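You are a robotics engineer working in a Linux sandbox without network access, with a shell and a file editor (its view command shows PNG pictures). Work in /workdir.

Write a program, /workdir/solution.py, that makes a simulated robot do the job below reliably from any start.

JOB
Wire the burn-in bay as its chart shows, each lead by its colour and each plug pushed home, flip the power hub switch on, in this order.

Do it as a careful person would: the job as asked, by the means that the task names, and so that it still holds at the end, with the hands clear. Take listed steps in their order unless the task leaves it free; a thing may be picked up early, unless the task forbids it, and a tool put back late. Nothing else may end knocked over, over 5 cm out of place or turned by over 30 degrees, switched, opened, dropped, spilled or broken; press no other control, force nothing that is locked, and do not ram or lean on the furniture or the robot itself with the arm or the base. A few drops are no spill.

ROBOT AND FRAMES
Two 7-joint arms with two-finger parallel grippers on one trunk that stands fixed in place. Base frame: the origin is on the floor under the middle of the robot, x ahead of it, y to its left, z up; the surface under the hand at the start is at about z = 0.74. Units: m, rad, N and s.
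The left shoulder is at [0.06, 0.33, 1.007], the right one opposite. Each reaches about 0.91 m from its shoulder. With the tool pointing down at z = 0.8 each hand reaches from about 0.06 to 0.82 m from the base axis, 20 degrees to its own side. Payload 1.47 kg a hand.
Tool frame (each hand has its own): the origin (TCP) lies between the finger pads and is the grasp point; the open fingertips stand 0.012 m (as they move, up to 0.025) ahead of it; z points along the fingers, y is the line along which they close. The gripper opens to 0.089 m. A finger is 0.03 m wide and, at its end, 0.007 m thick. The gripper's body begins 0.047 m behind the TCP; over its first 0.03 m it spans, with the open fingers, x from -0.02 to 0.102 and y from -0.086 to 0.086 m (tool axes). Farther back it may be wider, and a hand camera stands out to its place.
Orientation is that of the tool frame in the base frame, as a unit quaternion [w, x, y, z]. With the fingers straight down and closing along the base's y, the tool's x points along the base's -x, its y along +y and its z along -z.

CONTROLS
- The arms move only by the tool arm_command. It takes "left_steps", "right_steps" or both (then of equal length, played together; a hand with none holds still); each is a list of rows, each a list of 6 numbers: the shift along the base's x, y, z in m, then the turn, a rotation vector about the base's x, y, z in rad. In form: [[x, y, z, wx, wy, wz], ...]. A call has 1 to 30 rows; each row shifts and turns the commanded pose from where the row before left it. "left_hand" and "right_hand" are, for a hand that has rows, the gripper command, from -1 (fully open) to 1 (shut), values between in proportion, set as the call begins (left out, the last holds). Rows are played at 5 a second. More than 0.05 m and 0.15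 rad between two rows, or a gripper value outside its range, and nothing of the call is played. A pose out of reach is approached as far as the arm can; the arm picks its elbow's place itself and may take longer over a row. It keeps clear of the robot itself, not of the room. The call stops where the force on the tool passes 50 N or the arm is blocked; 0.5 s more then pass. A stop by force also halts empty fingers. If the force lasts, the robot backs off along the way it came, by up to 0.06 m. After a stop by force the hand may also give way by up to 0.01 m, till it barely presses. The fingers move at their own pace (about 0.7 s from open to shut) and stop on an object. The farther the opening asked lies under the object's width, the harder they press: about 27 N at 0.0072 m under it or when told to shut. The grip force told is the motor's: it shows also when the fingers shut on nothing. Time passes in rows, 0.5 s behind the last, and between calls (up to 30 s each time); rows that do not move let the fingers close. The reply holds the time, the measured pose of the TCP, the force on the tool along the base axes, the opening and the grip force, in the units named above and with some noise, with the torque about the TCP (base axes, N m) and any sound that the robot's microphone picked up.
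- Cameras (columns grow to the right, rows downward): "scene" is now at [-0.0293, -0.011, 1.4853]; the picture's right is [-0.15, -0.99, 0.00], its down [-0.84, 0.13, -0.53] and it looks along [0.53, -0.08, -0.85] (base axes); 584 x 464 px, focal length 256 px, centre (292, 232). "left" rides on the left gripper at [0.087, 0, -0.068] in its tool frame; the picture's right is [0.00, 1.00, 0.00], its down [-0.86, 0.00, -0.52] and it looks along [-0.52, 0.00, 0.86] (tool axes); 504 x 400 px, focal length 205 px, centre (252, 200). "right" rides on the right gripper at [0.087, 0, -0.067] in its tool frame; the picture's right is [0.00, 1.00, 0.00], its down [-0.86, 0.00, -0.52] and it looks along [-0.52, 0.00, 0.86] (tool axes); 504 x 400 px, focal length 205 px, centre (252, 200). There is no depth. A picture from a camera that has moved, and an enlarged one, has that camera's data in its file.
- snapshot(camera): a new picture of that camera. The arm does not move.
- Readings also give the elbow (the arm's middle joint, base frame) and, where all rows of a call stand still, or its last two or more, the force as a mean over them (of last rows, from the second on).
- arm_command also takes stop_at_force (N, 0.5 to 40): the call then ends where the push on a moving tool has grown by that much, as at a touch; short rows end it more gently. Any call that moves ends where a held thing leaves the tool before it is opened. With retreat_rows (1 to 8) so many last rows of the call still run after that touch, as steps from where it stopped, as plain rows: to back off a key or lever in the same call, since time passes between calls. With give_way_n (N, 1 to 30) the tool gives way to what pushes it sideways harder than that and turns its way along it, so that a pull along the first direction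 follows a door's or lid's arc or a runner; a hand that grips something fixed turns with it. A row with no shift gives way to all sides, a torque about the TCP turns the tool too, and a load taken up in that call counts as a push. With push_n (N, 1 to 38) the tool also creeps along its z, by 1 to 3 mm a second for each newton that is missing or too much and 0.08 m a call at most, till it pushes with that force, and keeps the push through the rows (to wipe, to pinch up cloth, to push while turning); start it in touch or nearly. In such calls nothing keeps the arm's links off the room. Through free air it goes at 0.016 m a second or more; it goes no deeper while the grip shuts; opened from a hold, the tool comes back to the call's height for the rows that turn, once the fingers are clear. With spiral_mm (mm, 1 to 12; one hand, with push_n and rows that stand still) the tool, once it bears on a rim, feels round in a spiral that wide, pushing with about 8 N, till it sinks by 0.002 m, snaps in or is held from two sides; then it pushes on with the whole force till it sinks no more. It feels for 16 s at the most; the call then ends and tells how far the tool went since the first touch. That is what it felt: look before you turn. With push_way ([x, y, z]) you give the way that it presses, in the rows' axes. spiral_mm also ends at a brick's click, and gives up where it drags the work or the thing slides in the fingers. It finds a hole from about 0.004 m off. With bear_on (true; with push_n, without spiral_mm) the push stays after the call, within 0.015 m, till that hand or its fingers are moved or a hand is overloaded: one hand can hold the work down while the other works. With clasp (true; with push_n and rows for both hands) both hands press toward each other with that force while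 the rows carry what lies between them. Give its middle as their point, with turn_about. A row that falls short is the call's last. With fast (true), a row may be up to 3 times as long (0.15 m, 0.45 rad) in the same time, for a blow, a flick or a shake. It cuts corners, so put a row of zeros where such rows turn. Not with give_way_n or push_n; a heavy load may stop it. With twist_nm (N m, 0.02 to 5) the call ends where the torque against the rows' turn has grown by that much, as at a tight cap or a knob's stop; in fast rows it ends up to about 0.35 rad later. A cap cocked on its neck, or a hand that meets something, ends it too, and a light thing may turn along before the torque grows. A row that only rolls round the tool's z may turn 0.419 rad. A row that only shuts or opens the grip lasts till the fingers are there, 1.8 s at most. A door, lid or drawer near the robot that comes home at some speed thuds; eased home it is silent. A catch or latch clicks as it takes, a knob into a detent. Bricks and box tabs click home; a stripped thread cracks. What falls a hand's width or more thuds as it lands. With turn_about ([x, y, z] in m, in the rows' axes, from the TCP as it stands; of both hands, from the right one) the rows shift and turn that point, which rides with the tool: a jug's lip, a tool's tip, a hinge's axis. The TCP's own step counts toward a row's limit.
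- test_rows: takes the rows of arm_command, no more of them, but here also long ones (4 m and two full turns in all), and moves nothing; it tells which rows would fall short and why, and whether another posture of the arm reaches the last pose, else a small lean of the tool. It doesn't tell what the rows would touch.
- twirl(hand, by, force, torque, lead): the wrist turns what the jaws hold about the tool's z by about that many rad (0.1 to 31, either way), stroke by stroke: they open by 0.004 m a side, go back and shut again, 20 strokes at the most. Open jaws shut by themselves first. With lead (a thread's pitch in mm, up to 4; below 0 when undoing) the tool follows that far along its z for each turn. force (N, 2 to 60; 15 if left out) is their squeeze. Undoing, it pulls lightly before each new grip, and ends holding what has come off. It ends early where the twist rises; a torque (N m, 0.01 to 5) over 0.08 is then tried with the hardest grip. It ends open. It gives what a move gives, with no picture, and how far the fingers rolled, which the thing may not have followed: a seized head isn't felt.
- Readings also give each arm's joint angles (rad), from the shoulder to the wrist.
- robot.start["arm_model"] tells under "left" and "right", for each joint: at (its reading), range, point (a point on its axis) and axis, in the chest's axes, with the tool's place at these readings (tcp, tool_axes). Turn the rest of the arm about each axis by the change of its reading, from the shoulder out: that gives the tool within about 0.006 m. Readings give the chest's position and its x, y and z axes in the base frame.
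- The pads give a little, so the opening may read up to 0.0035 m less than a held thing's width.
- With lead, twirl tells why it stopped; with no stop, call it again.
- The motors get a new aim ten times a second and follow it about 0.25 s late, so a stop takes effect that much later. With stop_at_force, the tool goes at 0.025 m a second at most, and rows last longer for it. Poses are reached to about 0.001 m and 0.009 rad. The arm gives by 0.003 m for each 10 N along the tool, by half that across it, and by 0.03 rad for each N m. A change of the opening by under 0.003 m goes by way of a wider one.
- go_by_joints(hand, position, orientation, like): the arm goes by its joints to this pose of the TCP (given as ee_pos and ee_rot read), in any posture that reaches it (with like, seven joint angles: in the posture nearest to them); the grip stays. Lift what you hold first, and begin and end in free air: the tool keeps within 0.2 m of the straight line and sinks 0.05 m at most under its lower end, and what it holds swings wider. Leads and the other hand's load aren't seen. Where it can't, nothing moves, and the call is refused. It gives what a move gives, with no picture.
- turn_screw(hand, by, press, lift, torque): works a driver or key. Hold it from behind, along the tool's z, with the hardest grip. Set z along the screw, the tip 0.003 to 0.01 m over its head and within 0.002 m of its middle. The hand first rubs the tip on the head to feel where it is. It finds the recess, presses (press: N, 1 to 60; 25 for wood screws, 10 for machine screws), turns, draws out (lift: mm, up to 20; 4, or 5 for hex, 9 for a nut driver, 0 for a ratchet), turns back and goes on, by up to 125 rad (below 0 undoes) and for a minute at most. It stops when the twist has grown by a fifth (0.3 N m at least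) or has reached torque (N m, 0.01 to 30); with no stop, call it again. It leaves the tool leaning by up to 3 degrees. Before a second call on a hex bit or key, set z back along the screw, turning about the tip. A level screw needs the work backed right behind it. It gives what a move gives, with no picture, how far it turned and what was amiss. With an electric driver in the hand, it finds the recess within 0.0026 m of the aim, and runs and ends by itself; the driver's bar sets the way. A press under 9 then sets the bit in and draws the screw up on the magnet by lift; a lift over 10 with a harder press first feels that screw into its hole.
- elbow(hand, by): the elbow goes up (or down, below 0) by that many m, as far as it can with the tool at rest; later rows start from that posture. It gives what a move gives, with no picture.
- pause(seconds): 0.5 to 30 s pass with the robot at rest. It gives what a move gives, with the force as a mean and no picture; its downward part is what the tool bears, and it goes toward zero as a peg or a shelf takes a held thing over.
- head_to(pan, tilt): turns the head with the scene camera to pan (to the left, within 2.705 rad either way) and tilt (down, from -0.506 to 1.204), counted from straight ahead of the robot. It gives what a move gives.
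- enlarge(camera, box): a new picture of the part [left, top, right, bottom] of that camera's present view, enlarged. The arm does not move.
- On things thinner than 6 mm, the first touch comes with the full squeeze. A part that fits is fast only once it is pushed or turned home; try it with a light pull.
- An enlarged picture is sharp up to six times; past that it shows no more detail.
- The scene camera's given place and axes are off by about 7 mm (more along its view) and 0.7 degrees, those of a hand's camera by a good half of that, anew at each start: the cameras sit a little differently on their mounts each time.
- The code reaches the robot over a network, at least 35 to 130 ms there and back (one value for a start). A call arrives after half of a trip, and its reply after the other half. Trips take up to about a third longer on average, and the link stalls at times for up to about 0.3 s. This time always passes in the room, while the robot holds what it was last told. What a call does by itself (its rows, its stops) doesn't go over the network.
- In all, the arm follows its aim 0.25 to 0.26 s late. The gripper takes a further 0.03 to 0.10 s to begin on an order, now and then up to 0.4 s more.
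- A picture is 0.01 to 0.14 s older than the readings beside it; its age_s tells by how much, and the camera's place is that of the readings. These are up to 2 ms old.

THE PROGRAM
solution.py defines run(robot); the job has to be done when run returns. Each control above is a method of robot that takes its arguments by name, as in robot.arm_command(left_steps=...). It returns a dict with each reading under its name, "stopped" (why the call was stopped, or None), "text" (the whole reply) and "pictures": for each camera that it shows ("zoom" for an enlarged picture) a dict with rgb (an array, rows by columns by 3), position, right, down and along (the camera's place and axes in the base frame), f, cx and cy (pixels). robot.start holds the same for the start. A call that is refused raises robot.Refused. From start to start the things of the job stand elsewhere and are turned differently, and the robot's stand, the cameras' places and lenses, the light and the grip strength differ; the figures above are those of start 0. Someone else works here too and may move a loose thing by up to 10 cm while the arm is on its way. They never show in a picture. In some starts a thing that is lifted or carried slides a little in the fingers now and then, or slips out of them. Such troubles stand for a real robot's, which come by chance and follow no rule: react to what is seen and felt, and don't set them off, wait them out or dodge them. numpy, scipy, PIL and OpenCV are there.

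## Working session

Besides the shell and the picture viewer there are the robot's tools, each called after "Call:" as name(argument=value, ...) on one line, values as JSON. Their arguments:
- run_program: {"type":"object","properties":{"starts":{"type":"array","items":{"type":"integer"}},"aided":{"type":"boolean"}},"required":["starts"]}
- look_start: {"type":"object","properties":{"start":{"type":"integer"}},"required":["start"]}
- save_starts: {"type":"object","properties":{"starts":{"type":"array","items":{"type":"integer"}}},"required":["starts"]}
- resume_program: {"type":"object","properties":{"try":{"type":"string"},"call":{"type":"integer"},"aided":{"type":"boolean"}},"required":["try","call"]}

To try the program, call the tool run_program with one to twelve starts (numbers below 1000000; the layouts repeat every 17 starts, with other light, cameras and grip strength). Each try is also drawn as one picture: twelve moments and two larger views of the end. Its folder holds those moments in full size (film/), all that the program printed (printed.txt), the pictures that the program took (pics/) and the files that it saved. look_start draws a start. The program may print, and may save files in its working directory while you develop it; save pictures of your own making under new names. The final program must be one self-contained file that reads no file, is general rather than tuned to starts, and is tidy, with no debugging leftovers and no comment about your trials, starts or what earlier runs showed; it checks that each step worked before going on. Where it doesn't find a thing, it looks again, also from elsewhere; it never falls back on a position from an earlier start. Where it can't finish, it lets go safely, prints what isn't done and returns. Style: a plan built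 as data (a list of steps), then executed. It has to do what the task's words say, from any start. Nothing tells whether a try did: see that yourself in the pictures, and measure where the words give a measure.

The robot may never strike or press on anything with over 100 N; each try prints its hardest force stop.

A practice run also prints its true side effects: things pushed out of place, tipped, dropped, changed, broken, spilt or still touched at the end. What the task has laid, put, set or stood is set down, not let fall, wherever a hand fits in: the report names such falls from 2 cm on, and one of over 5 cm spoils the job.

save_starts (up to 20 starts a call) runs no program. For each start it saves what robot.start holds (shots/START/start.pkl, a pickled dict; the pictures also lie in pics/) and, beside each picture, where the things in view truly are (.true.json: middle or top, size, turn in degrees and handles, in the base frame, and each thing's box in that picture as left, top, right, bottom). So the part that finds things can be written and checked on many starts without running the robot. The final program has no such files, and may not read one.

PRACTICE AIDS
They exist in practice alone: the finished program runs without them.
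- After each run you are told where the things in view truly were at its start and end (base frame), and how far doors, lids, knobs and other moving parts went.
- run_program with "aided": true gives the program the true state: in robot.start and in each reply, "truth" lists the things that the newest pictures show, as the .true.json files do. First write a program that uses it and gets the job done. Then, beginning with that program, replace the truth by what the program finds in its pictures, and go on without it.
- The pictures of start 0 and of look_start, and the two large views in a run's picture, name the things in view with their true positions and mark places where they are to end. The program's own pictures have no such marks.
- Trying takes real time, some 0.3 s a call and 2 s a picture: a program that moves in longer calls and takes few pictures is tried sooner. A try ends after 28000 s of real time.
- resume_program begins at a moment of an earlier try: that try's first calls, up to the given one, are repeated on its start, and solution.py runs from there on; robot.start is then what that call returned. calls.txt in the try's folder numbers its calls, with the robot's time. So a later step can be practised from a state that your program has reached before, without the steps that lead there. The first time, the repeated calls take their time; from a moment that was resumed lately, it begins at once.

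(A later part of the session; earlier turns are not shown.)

```bash
cd /workdir && cat dev/src/a_base.py dev/debug.py
```

```text
"""Wires the burn-in bay as its chart shows and then switches the power hub on.

The head camera finds the bay, reads the chart and surveys the leads. The hand cameras are
calibrated on the bay's own row of sockets; they measure each plug on the bench, in the
fingers and in its socket. A plug is held from above, with the hand camera over its tip.
"""
from collections import Counter, namedtuple
from functools import lru_cache
from itertools import combinations, product

import cv2
import numpy as np
from scipy import ndimage
from scipy.optimize import least_squares
from scipy.spatial.transform import Rotation

# --------------------------------------------------------------------------- the equipment

# The bay's frame starts at the hub's middle socket: x into the devices, y to the left, z up.
Socket = namedtuple("Socket", "name kind along")
SOCKETS = [
    Socket("drive dock USB", "usb", 0.392),
    Socket("black computer USB", "usb", 0.331),
    Socket("black computer NET", "net", 0.294),
    Socket("black computer 12 V", "power", 0.257),
    Socket("network switch 1", "net", 0.202),
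    Socket("network switch 2", "net", 0.166),
    Socket("network switch 3", "net", 0.130),
    Socket("network switch 4", "net", 0.094),
    Socket("power hub A", "power", 0.038),
    Socket("power hub B", "power", 0.0),
    Socket("power hub C", "power", -0.038),
    Socket("white computer USB", "usb", -0.097),
    Socket("white computer NET", "net", -0.134),
    Socket("white computer 12 V", "power", -0.171),
]
SOCKET_HALF_SIZE = {"usb": (0.0072, 0.0035), "net": (0.0072, 0.0053), "power": (0.0038, 0.0038)}
SOCKET_HEIGHT = 0.038
BENCH_GUESS = 0.74
BLUE_BOX = {"along": 0.148, "width": 0.146}
CHART_PANEL_WIDTH = 0.152
DEVICES = ((0.0, 0.105), (-0.194, 0.42), (-0.026, 0.030))
BOARD = ((-0.010, 0.125), (-0.205, 0.432), (-0.038, -0.025))
KNOB = ((0.042, 0.062), (-0.016, 0.016), (0.030, 0.046))
SIDE_WALL = ((-1.0, 1.0), (-1.0, -0.315), (-1.0, 1.0))
KNOB_OFF, KNOB_TRAVEL, KNOB_THICKNESS = np.array([0.052, 0.008, 0.039]), 0.016, 0.007
BENCH_X, BENCH_Y = (-0.45, 0.04), (-0.33, 0.53)  # where leads are looked for

# A plug's frame starts at its shoulder, where the tip leaves the body: x along the tip, z up.
Shape = namedtuple("Shape", "width height tip tip_width tip_height round")
SHAPES = {
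    "usb": Shape(0.016, 0.009, 0.009, 0.012, 0.0045, False),
    "net": Shape(0.015, 0.012, 0.013, 0.0117, 0.008, False),
    "power": Shape(0.012, 0.012, 0.010, 0.0055, 0.0055, True),
}
BODY, BOOT, CABLE = 0.028, 0.010, 0.004
LEAD_SLACK = 0.23  # a cable is about this much longer than its sockets are apart
GRIP_BACK = 0.0185  # from a plug's shoulder to the middle of the fingers

# Hues of the leads in degrees, in the order of the chart's list.
HUES = {"purple": 272, "yellow": 47, "green": 132, "red": 2, "orange": 25}
BLUE_HUE = 216
GLOW_REACH = 0.015  # how far a lead's colour tints the bench
PLUG_SCORE = 0.8
TRACE_STEP = 0.004

MAX_GAP = 0.089
FINGER_WIDTH, FINGER_THICKNESS, FINGER_REACH = 0.030, 0.007, 0.025
PARK = {"left": (0.40, 0.36, 1.05), "right": (0.45, -0.33, 1.10)}
ELBOW_CLEAR, ELBOW_LIMIT = -0.295, -0.325  # the right elbow's y, on account of the side wall
SWIVELS = (0.0, 0.4, -0.4, 0.8, -0.8, 1.2, -1.2, 1.6, 2.0)  # angles of the upper arm's roll
FLIP = np.diag([1.0, -1.0, -1.0])


class Trouble(Exception):
    """A step could not be done."""


# -------------------------------------------------------------------------------- geometry

def turn(yaw=0.0, pitch=0.0, roll=0.0):
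    return Rotation.from_euler("ZYX", [yaw, pitch, roll]).as_matrix()


def angles_of(matrix):
    return Rotation.from_matrix(matrix).as_euler("ZYX")


def spin(vector):
    return cv2.Rodrigues(np.asarray(vector, float))[0]


def wrap(angle):
    return (angle + np.pi) % (2 * np.pi) - np.pi


def heading(yaw):
    return np.array([np.cos(yaw), np.sin(yaw), 0.0])


def ramp(values, low, high):
    return np.clip((values - low) / (high - low), 0.0, 1.0)


def floats(values):
    return [float(v) for v in values]


class Frame:
    """A place and a set of axes."""

    def __init__(self, origin, axes):
        self.origin, self.axes = np.array(origin, float), np.array(axes, float)

    def out(self, points):
        return np.asarray(points, float) @ self.axes.T + self.origin

    def into(self, points):
        return (np.asarray(points, float) - self.origin) @ self.axes

    def __matmul__(self, other):
        return Frame(self.out(other.origin), self.axes @ other.axes)

    def inverse(self):
        return Frame(-self.origin @ self.axes, self.axes.T)

    @property
    def yaw(self):
        return np.arctan2(self.axes[1, 0], self.axes[0, 0])


class Picture:
    """A picture with its camera's pose; the mount error (shift, turn) corrects that pose."""

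    def __init__(self, data, camera, error=np.zeros(6)):
        self.data, self.camera, self.rgb = data, camera, np.asarray(data["rgb"])
        self.f, self.centre = data["f"], np.array([data["cx"], data["cy"]]) - 0.5
        given = Frame(data["position"], np.array([data["right"], data["down"], data["along"]]).T)
        self.frame = given @ Frame(error[:3], spin(error[3:]))
        self.size = np.array(self.rgb.shape[1::-1])

    def corrected(self, error):
        return Picture(self.data, self.camera, error)

    def project(self, points):
        local = self.frame.into(points)
        return local[..., :2] / np.maximum(local[..., 2:], 1e-3) * self.f + self.centre

    def on_level(self, pixels, height):
        """Where the rays through these pixels meet a level plane."""
        flat = (np.asarray(pixels, float) - self.centre) / self.f
        rays = np.concatenate([flat, np.ones_like(flat[..., :1])], -1) @ self.frame.axes.T
        return self.frame.origin + rays * (height - self.frame.origin[2]) / rays[..., 2:]

    def shows(self, points, margin=2):
        pixels = self.project(points)
        return np.all((pixels > margin) & (pixels < self.size - margin), -1)

    def sample(self, points, image=None):
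        """The image's values at a grid of points in space."""
        pixels = np.clip(self.project(points), -1e4, 1e4).astype(np.float32)
        image = self.rgb if image is None else image
        return cv2.remap(image, pixels[..., 0], pixels[..., 1], cv2.INTER_LINEAR)

    def blank(self, image, corners):
        """Clears the part of an image that shows a box."""
        ends = np.array(list(combinations(corners, 2)))
        points = np.linspace(ends[:, 0], ends[:, 1], 30).reshape(-1, 3)
        points = points[self.frame.into(points)[:, 2] > 0.01]
        if len(points) > 2:
            cv2.fillConvexPoly(image, cv2.convexHull(np.round(self.project(points)).astype(np.int32)), 0.0)


# ---------------------------------------------------------------------------------- motion

def rows_between(start, end, step):
    """The rows that lead straight from one aim (place, angles) to another."""
    shift, change = np.subtract(end[0], start[0]), np.subtract(end[1], start[1])
    count = 1 + int(max(np.linalg.norm(shift) / step, np.linalg.norm(change) / 0.12))
    axes = [turn(*angles) for angles in np.linspace(start[1], end[1], count + 1)]
    return [floats(np.r_[shift / count, cv2.Rodrigues(b @ a.T)[0].ravel()]) for a, b in zip(axes, axes[1:])]


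class Arm:
    """One arm. Its aim is a place and (yaw, pitch, roll); all zero is down, camera ahead."""

    def __init__(self, rig, side):
        self.rig, self.side = rig, side
        self.sign = 1 if side == "right" else -1
        self.model = rig.robot.start["arm_model"][side]
        self.chest = np.array(rig.reply["chest position"])
        self.shoulder = self.chest + self.model["point"][0]
        self.limits = np.array(self.model["range"]).T
        self.parked = False
        self.angles = np.zeros(3)
        self.take_measured_aim()

    def read(self, name):
        return self.rig.reply[f"{self.side}_{name}"]

    @property
    def gap(self):
        return self.read("finger_gap")

    @property
    def hand(self):
        """The measured TCP, with axes turned so that z points up the fingers."""
        axes = Rotation.from_quat(np.roll(self.read("ee_rot"), -1)).as_matrix() @ FLIP
        return Frame(self.read("ee_pos"), axes)

    def take_measured_aim(self):
        angles = angles_of(self.hand.axes)
        angles[0] = self.angles[0] + wrap(angles[0] - self.angles[0])
        self.place, self.angles = self.hand.origin, angles

    def bearing(self, place):
        return np.arctan2(place[1] - self.shoulder[1], place[0] - self.shoulder[0])

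    def forward(self, joints):
        """The TCP's frame, the elbow's place and the Jacobian at these joint angles."""
        link, points, axes = Frame(self.chest, np.eye(3)), [], []
        for point, axis, rest, joint in zip(self.model["point"], self.model["axis"],
                                            self.model["at"], joints):
            points.append(link.out(point))
            axes.append(link.axes @ axis)
            turned = spin(np.array(axis) * (joint - rest))
            link = link @ Frame(point - turned @ point, turned)
        tool = link @ Frame(self.model["tcp"], np.array(self.model["tool_axes"]).T)
        return tool, points[3], np.c_[np.cross(axes, tool.origin - points), axes].T

    def posture(self, place, angles, swivel):
        """Joint angles for an aim, with the upper arm rolled this far; None if out of reach."""
        axes, bearing = turn(*angles) @ FLIP, self.bearing(place)
        weights = np.array([1, 1, 1, 0.3, 0.3, 0.3, 0.01])

        def misfit(joints):
            tool = self.forward(joints)[0]
            return weights * np.r_[tool.origin - place, cv2.Rodrigues(tool.axes @ axes.T)[0].ravel(),
                                   joints[2] - swivel]

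        low, high = self.limits[0] + 0.04, self.limits[1] - 0.04
        seed = [self.sign * bearing - swivel, -0.3 * swivel, swivel, 2.0, 0, 0.8,
                self.sign * (bearing - angles[0])]
        fit = least_squares(misfit, np.clip(seed, low + 0.01, high - 0.01),
                            lambda joints: weights[:, None] * np.r_[self.forward(joints)[2], np.eye(7)[2:3]],
                            bounds=(low, high), max_nfev=40)
        return fit.x if np.linalg.norm(fit.fun) < 0.001 else None

    def elbow_room(self, joints, route):
        """The elbow's least y along a route of aims, if the joints turn as little as they can."""
        least = self.forward(joints)[1][1]
        for start, end in zip(route, route[1:]):
            for row in rows_between(start, end, 0.008):
                _, elbow, jacobian = self.forward(joints)
                joints = joints + np.linalg.pinv(jacobian, 0.003) @ row
                beyond = max(0.0, *(self.limits[0] - joints), *(joints - self.limits[1]))
                least = min(least, elbow[1] - 0.2 * beyond)
        return least

    def best_posture(self, route, sway):
        """The posture at a route's start that keeps the elbow off the wall, and the room left.

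        On the way into it, the tool may be at most so far from that start.
        """
        now, best = np.array(self.read("joint angles")), (None, -1.0)
        for swivel in SWIVELS:
            joints = self.posture(*route[0], swivel)
            way = [] if joints is None else [self.forward(between) for between in np.linspace(now, joints, 9)]
            if way and all(np.linalg.norm(tool.origin - route[0][0]) < sway for tool, _, _ in way):
                ys = [elbow[1] for _, elbow, _ in way]
                room = (min(ELBOW_CLEAR, self.elbow_room(joints, route))
                        - 3 * max(0.0, min(ELBOW_LIMIT - 0.01, ys[0]) - min(ys)))
                if room > best[1] + 0.003:
                    best = joints, room
                if room >= ELBOW_CLEAR:
                    break
        return best

    def go_by_joints(self, place, angles, joints):
        quaternion = np.roll(Rotation.from_matrix(turn(*angles) @ FLIP).as_quat(), 1)
        try:
            reply = self.rig.call("go_by_joints", hand=self.side, position=floats(place),
                                  orientation=floats(quaternion), like=floats(joints))
        except self.rig.robot.Refused:
            return False
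        self.place, self.angles, self.parked = np.array(place), np.array(angles), False
        if reply["stopped"]:
            self.take_measured_aim()
        return not reply["stopped"]

    def travel(self, place, angles, onward=()):
        """Goes through free air, into a posture for going on to some places. False if it cannot."""
        angles = [self.bearing(place) + self.wrist(place, angles[0]), angles[1], angles[2]]
        joints, _ = self.best_posture([(stop, angles) for stop in (place, *onward)], np.inf)
        return joints is not None and self.go_by_joints(place, angles, joints)

    def spare_wall(self, route):
        """In free air: changes the posture if the elbow would drift to the wall along a route."""
        route = [(self.place, self.angles), *route]
        room = self.elbow_room(self.read("joint angles"), route)
        if room < ELBOW_LIMIT:
            joints, better = self.best_posture(route, 0.025)
            trace("spare", room, better)
            if better > room + 0.005:
                self.go_by_joints(self.place, self.angles, joints)

    def wrist(self, place, yaw):
        """About how far the last joint is turned with the hand upright at this place."""
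        return wrap(yaw - self.bearing(place))

    def reaches(self, place, yaw):
        """Whether the upright hand can work at this place, with room to spare in the wrist."""
        distance = np.linalg.norm((place - self.shoulder)[:2])
        return 0.22 < distance < 0.705 and abs(self.wrist(place, yaw)) < 2.85

    def move(self, place=None, angles=None, gap=None, step=0.03, rest=0, **options):
        """Moves in a straight line, then rests for some rows. False if the move was stopped."""
        place = self.place if place is None else np.array(place, float)
        angles = self.angles if angles is None else np.array(angles, float)
        rows = rows_between((self.place, self.angles), (place, angles), step) + [[0.0] * 6] * rest
        if gap is not None:
            options[f"{self.side}_hand"] = float(1 - 2 * gap / MAX_GAP)
        start, self.parked = self.angles, False
        for first in range(0, len(rows), 30):
            options[f"{self.side}_steps"] = rows[first:first + 30]
            reply = self.rig.call("arm_command", **options)
            if reply["stopped"] or "push_n" in options:
                self.angles = (start + angles) / 2
                self.take_measured_aim()
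                return not reply["stopped"]
        self.place, self.angles = place, angles
        return True

    def follow(self, route, onward, **options):
        """Moves from aim to aim, sparing the wall from there on and for the aims to come after."""
        for index, aim in enumerate(route):
            if not self.move(*aim, **options):
                return False
            self.spare_wall((route + onward)[index + 1:index + 3])
        return True

    def shift(self, by, **options):
        return self.move(self.place + by, **options)

    def rise(self, height, **options):
        return self.place[2] >= height or self.move([self.place[0], self.place[1], height], **options)

    def park(self):
        if not self.parked:
            self.parked = self.travel(PARK[self.side], np.zeros(3))


class Rig:
    """The robot's arms and cameras, with its latest reply."""

    def __init__(self, robot):
        self.robot, self.reply, self.sounds = robot, robot.start, []
        self.arms = {side: Arm(self, side) for side in ("left", "right")}
        self.views = {name: Picture(data, name) for name, data in robot.start["pictures"].items()}
        self.errors = {name: np.zeros(6) for name in self.views}
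        self.mounts = {side: arm.hand.inverse() @ self.views[side].frame
                       for side, arm in self.arms.items()}

    def call(self, control, **arguments):
        reply = getattr(self.robot, control)(**arguments)
        if "left_ee_pos" in reply:
            self.reply = reply
            self.sounds += [line for line in reply["text"].splitlines() if line.startswith("heard")]
        return reply

    def snapshot(self, camera):
        self.views[camera] = Picture(self.call("snapshot", camera=camera)["pictures"][camera], camera)
        return self.views[camera].corrected(self.errors[camera])

    def close_up(self, camera, points):
        """An enlarged picture of the part of the view that holds these points."""
        view = self.views[camera].corrected(self.errors[camera])
        if camera in self.arms:
            view.frame = self.lens(camera, self.arms[camera].hand)
        pixels = view.project(points).reshape(-1, 2)
        low, high = np.clip([pixels.min(0), pixels.max(0)], 0, view.size)
        half = view.size / 2 * np.clip(max((high - low) / view.size), 1 / 6, 1)
        if half[0] > 0.45 * view.size[0]:
            return self.snapshot(camera)
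        middle = np.clip((low + high) / 2, half, view.size - half)
        box = [int(round(v)) for v in np.r_[middle - half, middle + half]]
        data = self.call("enlarge", camera=camera, box=box)["pictures"]["zoom"]
        return Picture(data, camera, self.errors[camera])

    def lens(self, side, hand):
        """The frame of a hand's camera when the hand is at this frame."""
        error = self.errors[side]
        return hand @ self.mounts[side] @ Frame(error[:3], spin(error[3:]))




import time as _time, builtins as _b
np.set_printoptions(precision=3, suppress=True, linewidth=200)
_T0=_time.time();_N=[0,0.0];_F=open('trace.txt','w')
def trace(*a):
    _b.print(f"[{_N[0]} {_time.time()-_T0:.0f}s]",*[round(float(x),4) if isinstance(x,(float,np.floating)) else x for x in a],file=_F,flush=True)
def print(*a):
    trace('PRINT',*a)
    if 'lead:' not in a[0]: _b.print(*a)
_call=Rig.call
def _c(self,control,**k):
    r=_call(self,control,**k);_N[0]+=1
    if r.get('stopped') and 'stop_at_force' not in k:
        if 'it sank' not in r['stopped']: trace('STOPPED',control,r['stopped'])
    elif r.get('stopped') and k['stop_at_force'] not in (6,): trace('stop',k['stop_at_force'],r['stopped'][:90])
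    for l in r.get('text','').splitlines():
        if ('heard' in l and 'snap' not in l) or 'leant' in l or 'short' in l: trace('TEXT',l[:200])
    if 'right_elbow' in r and r['right_elbow'][1]<-0.345 and _N[0]>2: trace('ELBOW',control,np.array(r['right_elbow']),np.array(r['right_ee_pos']))
    if 'truth' in r and control in('enlarge',) and k['camera']!='scene':
        a=self.arms[k['camera']]
        for o in r['truth']:
            if o['name'].endswith('plug') and np.linalg.norm((np.array(o['centre'])-a.hand.origin)[:2])<0.02:
                tip={'p':.009,'y':.013,'g':.013}.get(o['name'][0],.01);y=np.radians(o['yaw']+90)
                sh=np.array(o['centre'])+heading(y)*(0.038-tip)/2
                trace('  true',o['name'],sh,round(np.degrees(wrap(y))),o['tilt'],'in hand',a.hand.into(sh)*1000)
    return r
Rig.call=_c
_fb=Job.feel_bench
def _f(self):
    _fb(self)
    trace('bay',np.r_[self.bay.origin,self.bay.yaw]*1000)
    for k,v in self.rig.errors.items(): trace('calib',k,v*1000)
PLAN=[s._replace(action=_f) if s.action is _fb else s for s in PLAN]
```

```bash
cd /workdir && cat dev/src/b_bay.py
```

```text
# ---------------------------------------------------------------------------------- colour

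def is_warm(colour):
    """Whether wood and lamplight come near this lead's hue."""
    return HUES[colour] < 60


class Colours:
    """Hue, chroma and saturation of a picture, balanced on its greys."""

    def __init__(self, picture, distance=0.8):
        self.glow = np.ones((2 * int(GLOW_REACH * picture.f / distance) + 3,) * 2)
        image = cv2.GaussianBlur(picture.rgb.astype(np.float32), (0, 0), 0.7)
        pixels = image[::4, ::4].reshape(-1, 3)
        top = pixels.max(1)
        greys = pixels[(top - pixels.min(1) < 0.3 * top) & (top > 50) & (top < 250)]
        if len(greys) > 200:
            image = image / np.median(greys / greys.mean(1, keepdims=True), 0)
        self.hue, self.saturation, self.value = cv2.split(cv2.cvtColor(image, cv2.COLOR_RGB2HSV))
        self.chroma = self.saturation * self.value

    def hue_distance(self, hue):
        return np.abs((self.hue - hue + 180) % 360 - 180)

    def blue(self):
        return (self.hue_distance(BLUE_HUE) < 18) & (self.saturation > 0.5) & (self.chroma > 25)

    def belongs(self, colour):
        """How surely each pixel's hue is that of this lead rather than of anything else."""
        others = [hue for name, hue in HUES.items() if name != colour] + [BLUE_HUE]
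        own = self.hue_distance(HUES[colour])
        rival = np.min([self.hue_distance(hue) for hue in others], 0)
        return ramp(rival - own, -3, 3) * ramp(own, 32, 22)

    def lead(self, colour):
        """How surely each pixel shows a lead: plain, in deep shade or under a sheen; not its glow."""
        gain = 1.0 if is_warm(colour) else 1.4
        belongs = self.belongs(colour)
        vivid = ramp(gain * self.saturation, 0.2, 0.36) * ramp(gain * self.chroma, 10, 24)
        strongest = cv2.dilate(self.chroma * vivid * belongs, self.glow)
        strength = self.chroma / (strongest + 1)
        plain = vivid * np.maximum(ramp(strength, 0.24, 0.4), ramp(self.saturation, 0.8, 0.92))
        sheen = ramp(strength, 0.45, 0.6) * ramp(gain * strongest, 28, 36) * ramp(self.saturation, 0.1, 0.16)
        return belongs * np.maximum(plain, sheen)


def blobs(mask, least):
    """The pixel coordinates of each connected part of a mask, the largest first."""
    count, labels, stats, _ = cv2.connectedComponentsWithStats(mask.astype(np.uint8))
    order = sorted(range(1, count), key=lambda i: -stats[i, cv2.CC_STAT_AREA])
    return [np.argwhere(labels == i)[:, ::-1] for i in order if stats[i, cv2.CC_STAT_AREA] >= least]


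# --------------------------------------------------------------------------------- the bay

def plane_grid(frame, along_u, along_v, columns, rows):
    """A grid of points around a frame's origin, for looking at a plane square on."""
    u, v = np.meshgrid(columns, rows)
    return frame.out(u[..., None] * np.array(along_u) + v[..., None] * np.array(along_v))


def socket_place(socket):
    return np.array([0.0, socket.along, 0.0])


def socket_outline(kind, scale):
    """Each pixel's distance from a socket's outline, and its offsets from the middle."""
    u, v = np.meshgrid(*[np.arange(-int(r / scale), int(r / scale) + 1) for r in (0.0105, 0.008)])
    a, b = SOCKET_HALF_SIZE[kind]
    if kind == "power":
        return np.hypot(u, v) * scale - a, u, v
    return np.maximum(np.abs(u) * scale - a, np.abs(v) * scale - b), u, v


def socket_scores(face, kind, scale):
    """The share of each patch's contrast that a socket's mouth and rim explain."""
    distance = socket_outline(kind, scale)[0]
    basis = np.stack([np.ones(distance.size), np.tanh(distance / 0.0007).ravel(),
                      np.exp(-(distance / 0.0008) ** 2).ravel()], 1)
    patterns = np.linalg.qr(basis)[0].T.reshape(3, *distance.shape).astype(np.float32)
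    mean = cv2.blur(face, distance.shape[::-1])
    variance = np.maximum(cv2.blur(face * face, distance.shape[::-1]) - mean * mean, 0)
    explained = sum(cv2.filter2D(face, -1, pattern) ** 2 for pattern in patterns[1:])
    return explained / distance.size / (variance + 4.0)


def front_view(picture, bay, middle, half_width, half_height, scale):
    """A grey picture of the devices' front plane and the points in space that it shows."""
    steps = [np.arange(-int(h / scale), int(h / scale) + 1) * scale for h in (half_width, half_height)]
    points = plane_grid(Frame(bay.out(middle), bay.axes), [0, -1, 0], [0, 0, -1], *steps)
    return picture.sample(points).astype(np.float32).mean(2), points


def match_socket_row(picture, bay, depths, sideways, upward):
    """Searches for the whole row of sockets; returns the bay as this picture shows it."""
    scale, middle, best = 0.0006, 0.11, (0.0, bay)
    reach = int(sideways / scale)
    for depth in depths:
        face, points = front_view(picture, bay, [depth, middle, 0], 0.3 + sideways, upward, scale)
        scores = {kind: ndimage.maximum_filter(socket_scores(face, kind, scale), 3) ** 2
                  for kind in SOCKET_HALF_SIZE}
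        for slope in (-0.024, -0.012, 0.0, 0.012, 0.024):
            total = 0.0
            for socket in SOCKETS:
                column = face.shape[1] // 2 + int(round((middle - socket.along) / scale))
                window = scores[socket.kind][:, column - reach:column + reach + 1]
                total = total + np.roll(window, int(round(slope * (socket.along - middle) / scale)), 0)
            row, column = np.unravel_index(np.argmax(total), total.shape)
            if total[row, column] > best[0]:
                origin = points[row, face.shape[1] // 2 - reach + column] - middle * bay.axes[:, 1]
                axes = bay.axes @ turn(roll=slope)
                origin = origin + middle * (bay.axes[:, 1] - axes[:, 1])
                best = (total[row, column], Frame(origin, axes))
    return best


def find_sockets(picture, bay, slack):
    """The pixel of each socket that is plainly seen near its expected place."""
    scale, found = 0.00025, []
    for socket in SOCKETS:
        face, points = front_view(picture, bay, socket_place(socket), 0.012 + slack, 0.01 + slack, scale)
        if not picture.shows(points[::len(points) - 1, ::points.shape[1] - 1], -6).all():
            continue
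        scores = socket_scores(face, socket.kind, scale)[40:-40, 48:-48]
        row, column = np.unravel_index(np.argmax(scores), scores.shape)
        if scores[row, column] < 0.6:
            continue
        distance, u, v = socket_outline(socket.kind, scale)
        u, v, face = u[distance < 0.0018], v[distance < 0.0018], cv2.GaussianBlur(face, (0, 0), 1.0)

        def lopsidedness(x):
            return (ndimage.map_coordinates(face, [x[1] + v, x[0] + u], order=1)
                    - ndimage.map_coordinates(face, [x[1] - v, x[0] - u], order=1) - x[2] * u - x[3] * v)

        x = least_squares(lopsidedness, [column + 48.0, row + 40.0, 0, 0], diff_step=1e-3).x
        place = points[0, 0] + x[0] * (points[0, 1] - points[0, 0]) + x[1] * (points[1, 0] - points[0, 0])
        found.append((socket_place(socket), picture.project(place)))
    return found


def bay_guesses(picture):
    """Rough frames of the bay, from every blue thing of the network switch's size."""
    level = BENCH_GUESS + SOCKET_HEIGHT
    for pixels in blobs(cv2.morphologyEx(picture_blue(picture), cv2.MORPH_CLOSE, np.ones((3, 3))), 150):
        points = picture.on_level(pixels, level)[:, :2]
        corners = cv2.boxPoints(cv2.minAreaRect(points.astype(np.float32)))
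        sides = [corners[1] - corners[0], corners[2] - corners[1]]
        side = max(sides, key=lambda s: abs(s[1]))
        if 0.8 < np.linalg.norm(side) / BLUE_BOX["width"] < 1.3:
            axes = turn(np.arctan(-side[0] / side[1]))
            local = points @ axes[:2, :2]
            front = np.percentile(local[:, 0], 1) + 0.016
            yield Frame(axes @ [front, np.median(local[:, 1]) - BLUE_BOX["along"], level], axes)


def picture_blue(picture):
    return Colours(picture).blue().astype(np.uint8)


def adjust(sightings, bay, errors, bench):
    """Fits the bay's place and the cameras' mount errors to the sighted sockets.

    The bench is given as its height and that height's spread.
    """
    cameras = sorted(errors)
    spread = np.array([0.006] * 3 + [0.012] * 3)

    def unpack(x):
        return Frame(x[:3], turn(x[3])), dict(zip(cameras, x[4:].reshape(-1, 6)))

    def misses(x):
        frame, fitted = unpack(x)
        for picture, found in sightings:
            places, pixels = map(np.array, zip(*found))
            view = picture.corrected(fitted[picture.camera])
            distance = np.linalg.norm(frame.out(places) - view.frame.origin, axis=1, keepdims=True)
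            yield (view.project(frame.out(places)) - pixels) * distance / view.f

    def misfit(x):
        weights = [1e3 if picture.camera == "scene" else 5e3 for picture, _ in sightings]
        return np.concatenate([m.ravel() * w for m, w in zip(misses(x), weights)]
                              + [(x[4:].reshape(-1, 6) / spread).ravel() * 0.5,
                                 [(x[2] - SOCKET_HEIGHT - bench[0]) / bench[1]]])

    start = np.r_[bay.origin, bay.yaw, np.concatenate([errors[name] for name in cameras])]
    rough = least_squares(misfit, start, x_scale=0.01).x
    x = least_squares(misfit, rough, x_scale=0.01, loss="soft_l1").x
    return (*unpack(x), [np.median(np.linalg.norm(m, axis=1)) for m in misses(x)])
```

```bash
cd /workdir && cat dev/src/c_see.py
```

```text
# ------------------------------------------------------------------------------- the chart

def panel_corners(pixels):
    """The lower left and lower right corner of a filled quadrilateral, and its height."""
    hull = cv2.convexHull(pixels.astype(np.float32))
    corners = cv2.approxPolyDP(hull, 0.04 * cv2.arcLength(hull, True), True)[:, 0]
    if len(corners) != 4:
        return None
    corners = corners[np.argsort(corners[:, 1])]
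    left, right = sorted(corners[2:], key=lambda corner: corner[0])
    return left, right, corners[2:].mean(0) - corners[:2].mean(0)


def assign_crossings(crossings):
    """Matches the places where lines leave the drawn devices to the sockets above them.

    Places are in widths of the blue panel from its middle; the drawing is to scale.
    """
    places = np.array([place for place, _ in crossings])
    drawn = np.array([BLUE_BOX["along"] - socket.along for socket in SOCKETS]) / CHART_PANEL_WIDTH
    fits = []
    for choice in combinations(range(len(SOCKETS)), len(crossings)):
        x, t = np.r_[drawn[list(choice)], -0.5, 0.5], np.r_[places, -0.5, 0.5]
        terms = np.stack([x, np.ones_like(x), x * t], 1)
        fits.append((np.abs(terms @ np.linalg.lstsq(terms, t, rcond=None)[0] - t).max(), choice))
    miss, choice = min(fits)
    wiring = {}
    for index, (_, colour) in zip(choice, crossings):
        wiring.setdefault(colour, []).append(SOCKETS[index])
    if miss < 0.06 and all(a.kind == b.kind for a, b in wiring.values()):
        return tuple((colour, tuple(wiring[colour])) for colour in HUES if colour in wiring)
    return None


def read_chart(picture):
    """Reads (colour, its two sockets) for each lead from the chart's drawing, or None."""
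    colours = Colours(picture)
    lines = {colour: colours.lead(colour) for colour in HUES}
    for pixels in blobs(colours.blue(), 600)[:4]:
        panel = panel_corners(pixels)
        if panel is None:
            continue
        left, right, down = panel
        places, votes = np.arange(-2.4, 3.0, 0.004), []
        for below, slope in product((0.08, 0.12, 0.16), (-0.02, 0.0, 0.02)):
            scan = ((left + right) / 2 + np.outer(places, right - left)
                    + np.outer(below + slope * places, down))
            crossings = []
            for colour, line in lines.items():
                labels, count = ndimage.label(ndimage.map_coordinates(line, scan.T[::-1], order=1) > 0.5)
                runs = [places[labels == i + 1] for i in range(count)]
                crossings += [(run.mean(), colour) for run in runs if 0.02 < np.ptp(run) < 0.15]
            if sorted(colour for _, colour in crossings) == sorted(2 * list(HUES)):
                votes.append(assign_crossings(sorted(crossings)))
        votes = Counter(vote for vote in votes if vote).most_common(1)
        if votes and votes[0][1] >= 3:
            return votes[0][0]
    return None


# ----------------------------------------------------------------------- a plug's outline

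def ring(x, half_width, half_height, rounding):
    """Points around a cross-section with rounded corners."""
    angles = np.arange(16) * np.pi / 8 + np.pi / 16
    y = np.sign(np.cos(angles)) * (half_width - rounding) + 1.015 * rounding * np.cos(angles)
    z = np.sign(np.sin(angles)) * (half_height - rounding) + 1.015 * rounding * np.sin(angles)
    return np.stack([np.full(16, x), y, z], 1)


def plug_parts(shape):
    """The corner points of a plug's body, boot and metal tip, each a convex solid."""
    a, b, c, d = shape.width / 2, shape.height / 2, shape.tip_width / 2, shape.tip_height / 2
    if shape.round:
        body = [ring(x, r, r, r) for x, r in ((0, a - 0.0005), (-0.0005, a), (0.002 - BODY, a),
                                              (-BODY, a - 0.002))]
    else:
        body = [ring(x, a - e, b - e, 0.0012 - e)
                for x, e in ((0, 0.0008), (-0.0008, 0), (0.0008 - BODY, 0), (-BODY, 0.0008))]
    boot = [ring(x, r, r, r) for x, r in ((-BODY, 0.0035), (-BODY - BOOT, 0.0024))]
    tip = [ring(x, c, d, d if shape.round else 0.0002) for x in (0, shape.tip - 0.002)]
    return [np.concatenate(part) for part in (body, boot, tip)]


def outside_by(pixels, corners):
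    """How far each pixel lies outside the convex hull of some corners (below 0: inside)."""
    hull = corners[cv2.convexHull(corners.astype(np.float32), returnPoints=False)[:, 0]]
    edges = np.roll(hull, -1, 0) - hull
    normals = edges[:, ::-1] * [1, -1] / (np.linalg.norm(edges, axis=1, keepdims=True) + 1e-9)
    return (pixels @ normals.T - np.sum(hull * normals, 1)).max(1)


def coverage(colours, colour):
    """How much of each pixel shows a lead's colour, whatever the shading."""
    chroma = colours.chroma * colours.belongs(colour)
    nearby = cv2.dilate(cv2.blur(chroma, (3, 3)), np.ones((5, 5)))
    return ramp(chroma / (nearby + 1), 0.2, 0.8) * cv2.dilate(colours.lead(colour), np.ones((3, 3)))


def fit_plug(picture, colour, shape, guess, spreads, hidden=()):
    """Fits the outline of a plug's body to its colour in a picture, from coarse to fine.

    The spreads (x, y, z, yaw, pitch) tell how far it may be from the guessed frame. Returns
    the frame and the share of the outline that the colour fills. Left out are the hidden
    boxes, other leads, the boot, and the metal tip, which mirrors the colour.
    """
    distance = picture.frame.into(guess.origin)[2]
    parts, colours, per_metre = plug_parts(shape), Colours(picture, distance), picture.f / distance
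    cover = coverage(colours, colour)
    spreads, pivot = np.r_[spreads, 0.15], np.array([-GRIP_BACK, 0, 0])
    foreign = np.max([colours.lead(other) for other in HUES if other != colour], 0) * (colours.chroma > 50)
    usable = 1 - cv2.dilate(cv2.morphologyEx(foreign, cv2.MORPH_OPEN, np.ones((5, 5))), np.ones((3, 3)))
    for corners in hidden:
        picture.blank(usable, corners)
    tip_in_front = guess.into(picture.frame.origin)[0] > 0

    def frame_at(x):
        axes = turn(x[3], x[4])
        return guess @ Frame(x[:3] + pivot - axes @ pivot, axes)

    def outside(x, pixels, part):
        return outside_by(pixels, picture.project(frame_at(x).out(part * [1, 1 + x[5], 1]))) / per_metre

    x = np.zeros(6)
    for softness in (0.002, 0.001, 0.0005, 0.0003):
        blur = max(0.3, 0.4 * softness * per_metre)
        corners = picture.project(frame_at(x).out(parts[0]))
        margin, stride = 4 * softness * per_metre + 3, max(1, int(blur * 1.5))
        low = np.clip(corners.min(0) - margin, 0, picture.size).astype(int)
        high = np.clip(corners.max(0) + margin, 0, picture.size).astype(int)
        pixels = np.mgrid[low[0]:high[0]:stride, low[1]:high[1]:stride].reshape(2, -1).T
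        body, boot, tip = [outside(x, pixels, part) for part in parts]
        pixels = pixels[(body < 3 * softness + 1 / per_metre) & (boot > 0.0003)
                        & ((tip > 0.0003) | ~tip_in_front) & (usable[pixels[:, 1], pixels[:, 0]] > 0.5)]
        if len(pixels) < 30:
            return guess, 0.0
        values = cv2.GaussianBlur(cover, (0, 0), blur)[pixels[:, 1], pixels[:, 0]]

        def misfit(scaled):
            edge = outside(scaled * spreads, pixels, parts[0]) / np.hypot(0.5 * softness, 1 / per_metre)
            return np.r_[(0.5 - 0.5 * np.tanh(edge) - values) * 40 / np.sqrt(len(pixels)), scaled]

        x = least_squares(misfit, x / spreads + 1e-2, diff_step=1e-3, max_nfev=12, ftol=1e-4).x * spreads
    inside = outside(x, pixels, parts[0]) < -softness
    plain = inside.sum() * stride ** 2 > 0.15 * BODY * shape.width * per_metre ** 2 and x[5] > -0.2
    return frame_at(x), values[inside].mean() if plain else 0.0


# ------------------------------------------------------------------- the leads on the bench

def box_corners(x, y, z):
    return np.array(list(product(x, y, z)), float)


def seated_solid(socket):
    return (-BODY - BOOT, 0.0), (socket.along - 0.011, socket.along + 0.011), (-0.008, 0.008)


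@lru_cache(maxsize=None)
def plug_pattern(yaw):
    """Weights, at 1 mm a cell, for a plug seen from above: body filled, tip bare, cable behind."""
    u, v = np.meshgrid(np.arange(-32, 33), np.arange(-32, 33))
    x, y = u * np.cos(yaw) + v * np.sin(yaw), np.abs(v * np.cos(yaw) - u * np.sin(yaw))
    zones = [((np.abs(x) < 13) & (y < 5.5), 1.0), ((x > 17) & (x < 25) & (y < 5), -0.5),
             ((x < -16) & (x > -30) & (y < 1.6), 0.25), ((np.abs(x) < 13) & (y > 10) & (y < 13), -0.15),
             ((x < -18) & (x > -26) & (y > 5) & (y < 8), -0.2)]
    return sum(zone * weight / zone.sum() for zone, weight in zones).astype(np.float32)


class BenchMap:
    """What one picture shows of the leads, as seen from straight above at 1 mm a cell."""

    CELL = 0.001

    def __init__(self, picture, bay, seated):
        self.picture, self.bay = picture, bay
        self.level = bay.origin[2] - SOCKET_HEIGHT
        self.frame = Frame(bay.out([BENCH_X[0], BENCH_Y[0], 0.005 - SOCKET_HEIGHT]), bay.axes)
        points = plane_grid(self.frame, [1, 0, 0], [0, 1, 0],
                            *[np.arange(0, high - low, self.CELL) for low, high in (BENCH_X, BENCH_Y)])
        colours = Colours(picture, 1.1 * (picture.frame.origin[2] - self.level))
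        open_bench = np.ones(picture.rgb.shape[:2], np.float32)
        for solid in [DEVICES] + [seated_solid(socket) for socket in seated]:
            picture.blank(open_bench, bay.out(box_corners(*solid)))
        bench_value = np.median(colours.value[(colours.saturation < 0.25) & (colours.value > 40)])
        not_wood = open_bench * ramp(cv2.dilate(colours.value, np.ones((3, 3))) / bench_value, 0.5, 0.62)
        picture.blank(not_wood, bay.out(box_corners(*BOARD)))
        self.masks = {colour: picture.sample(points, colours.lead(colour)
                                             * (not_wood if is_warm(colour) else open_bench))
                      for colour in HUES}
        self.any = np.max(list(self.masks.values()), 0)

    def values(self, layer, points):
        cells = self.frame.into(points)[..., :2] / self.CELL
        return ndimage.map_coordinates(layer, [cells[..., 1], cells[..., 0]], order=1)

    def area(self, layer, frame, xs, ys):
        """The area of a layer within a rectangle of some frame, in square mm."""
        points = plane_grid(frame, [1, 0, 0], [0, 1, 0], np.arange(*xs, self.CELL), np.arange(*ys, self.CELL))
        return float(self.values(layer, points).sum())

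    def under_fingers(self, grip, width, opening):
        """The area of leads on which the fingers would land when taking a thing this wide."""
        inner, outer = max(opening / 2 - 0.001, width / 2 + 0.002), opening / 2 + FINGER_THICKNESS + 0.001
        return sum(self.area(self.any, grip, (-FINGER_WIDTH / 2 - 0.002, FINGER_WIDTH / 2 + 0.002), ys)
                   for ys in ((inner, outer), (-outer, -inner)))

    def others(self, colour):
        return np.max([mask for name, mask in self.masks.items() if name != colour], 0)

    def crossing(self, others, colour, shape, plug, length):
        """How far behind its tip these other leads last lie over a plug or this much of its cable."""
        points = np.r_[plug.out(np.outer(np.arange(shape.tip / 2, -BODY - BOOT, -TRACE_STEP), [1, 0, 0])),
                       self.trace(colour, plug)[:int(length / TRACE_STEP)]]
        points = np.linspace(points[:-1], points[1:], 4, endpoint=False, axis=1).reshape(-1, 3)
        bare = self.values(cv2.dilate(self.masks[colour], np.ones((2, 2))), points) < 0.3
        hits = [np.flatnonzero(bare & (self.values(self.masks[other], points) > 0.7)) for other in others]
        return max([hit[-1] * TRACE_STEP / 4 for hit in hits if len(hit) >= 2], default=0.0)

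    def plugs(self, colour, shape):
        """The score and the frame of what may be loose plugs of one colour, the plainest first."""
        mask = self.masks[colour]
        bridged = cv2.morphologyEx(mask, cv2.MORPH_CLOSE, np.ones((9, 9))) * cv2.dilate(self.others(colour), np.ones((3, 3)))
        mask = np.maximum(mask, bridged)
        candidates = []
        for cells in blobs(cv2.blur(mask, (11, 11)) > 0.62, 25):
            candidates += self.best_plugs(mask, cells)
        found = []
        for score, cell, yaw in sorted(candidates, key=lambda candidate: -candidate[0]):
            axes = self.frame.axes @ turn(yaw)
            middle = self.frame.out(np.r_[cell * self.CELL, shape.height / 2 - 0.005])
            offsets = [np.abs(other.into(middle)[:2] + [BODY / 2, 0]) for _, other in found]
            if score > PLUG_SCORE and all(dx > 0.03 or dy > 0.009 for dx, dy in offsets):
                found.append((score, Frame(middle + axes[:, 0] * BODY / 2, axes)))
        return found

    @staticmethod
    def best_plugs(mask, cells):
        """The score, cell and yaw of the best matches of a plug around some cells."""
        low = cells.min(0) - 4
        high = cells.max(0) + 5
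        patch = np.pad(mask, 40)[low[1] + 8:high[1] + 72, low[0] + 8:high[0] + 72]
        yaws = np.arange(72) * np.pi / 36
        scores = [cv2.matchTemplate(patch, plug_pattern(yaw), cv2.TM_CCORR) for yaw in yaws]
        best, which = np.max(scores, 0), np.argmax(scores, 0)
        peaks = np.argwhere(best == ndimage.maximum_filter(best, 7))
        return [(best[row, column], low + [column, row], yaws[which[row, column]]) for row, column in peaks]

    def trace(self, colour, plug):
        """Follows a cable from its plug's boot; returns points on it, a step apart."""
        point, yaw = plug.out([-BODY - BOOT, 0, 0]), plug.yaw + np.pi
        point[2] = self.level + CABLE / 2
        layer = cv2.GaussianBlur(np.maximum(self.masks[colour], 0.4 * self.any), (0, 0), 1.2)
        bends, reach = np.linspace(-0.7, 0.7, 29), np.arange(0.003, 0.0131, 0.002)
        points, lost = [], 0
        while len(points) < 200 and lost < 5:
            ways = np.array([heading(yaw + bend) for bend in bends])
            support = self.values(layer, point + ways[:, None] * reach[:, None]).mean(1)
            best = np.argmax(support - 0.25 * bends ** 2)
            yaw, point = yaw + bends[best], point + TRACE_STEP * ways[best]
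            lost = 0 if self.values(self.any, point[None])[0] > 0.3 else lost + 1
            points.append(point)
        return np.array(points[:len(points) - lost]).reshape(-1, 3)
```

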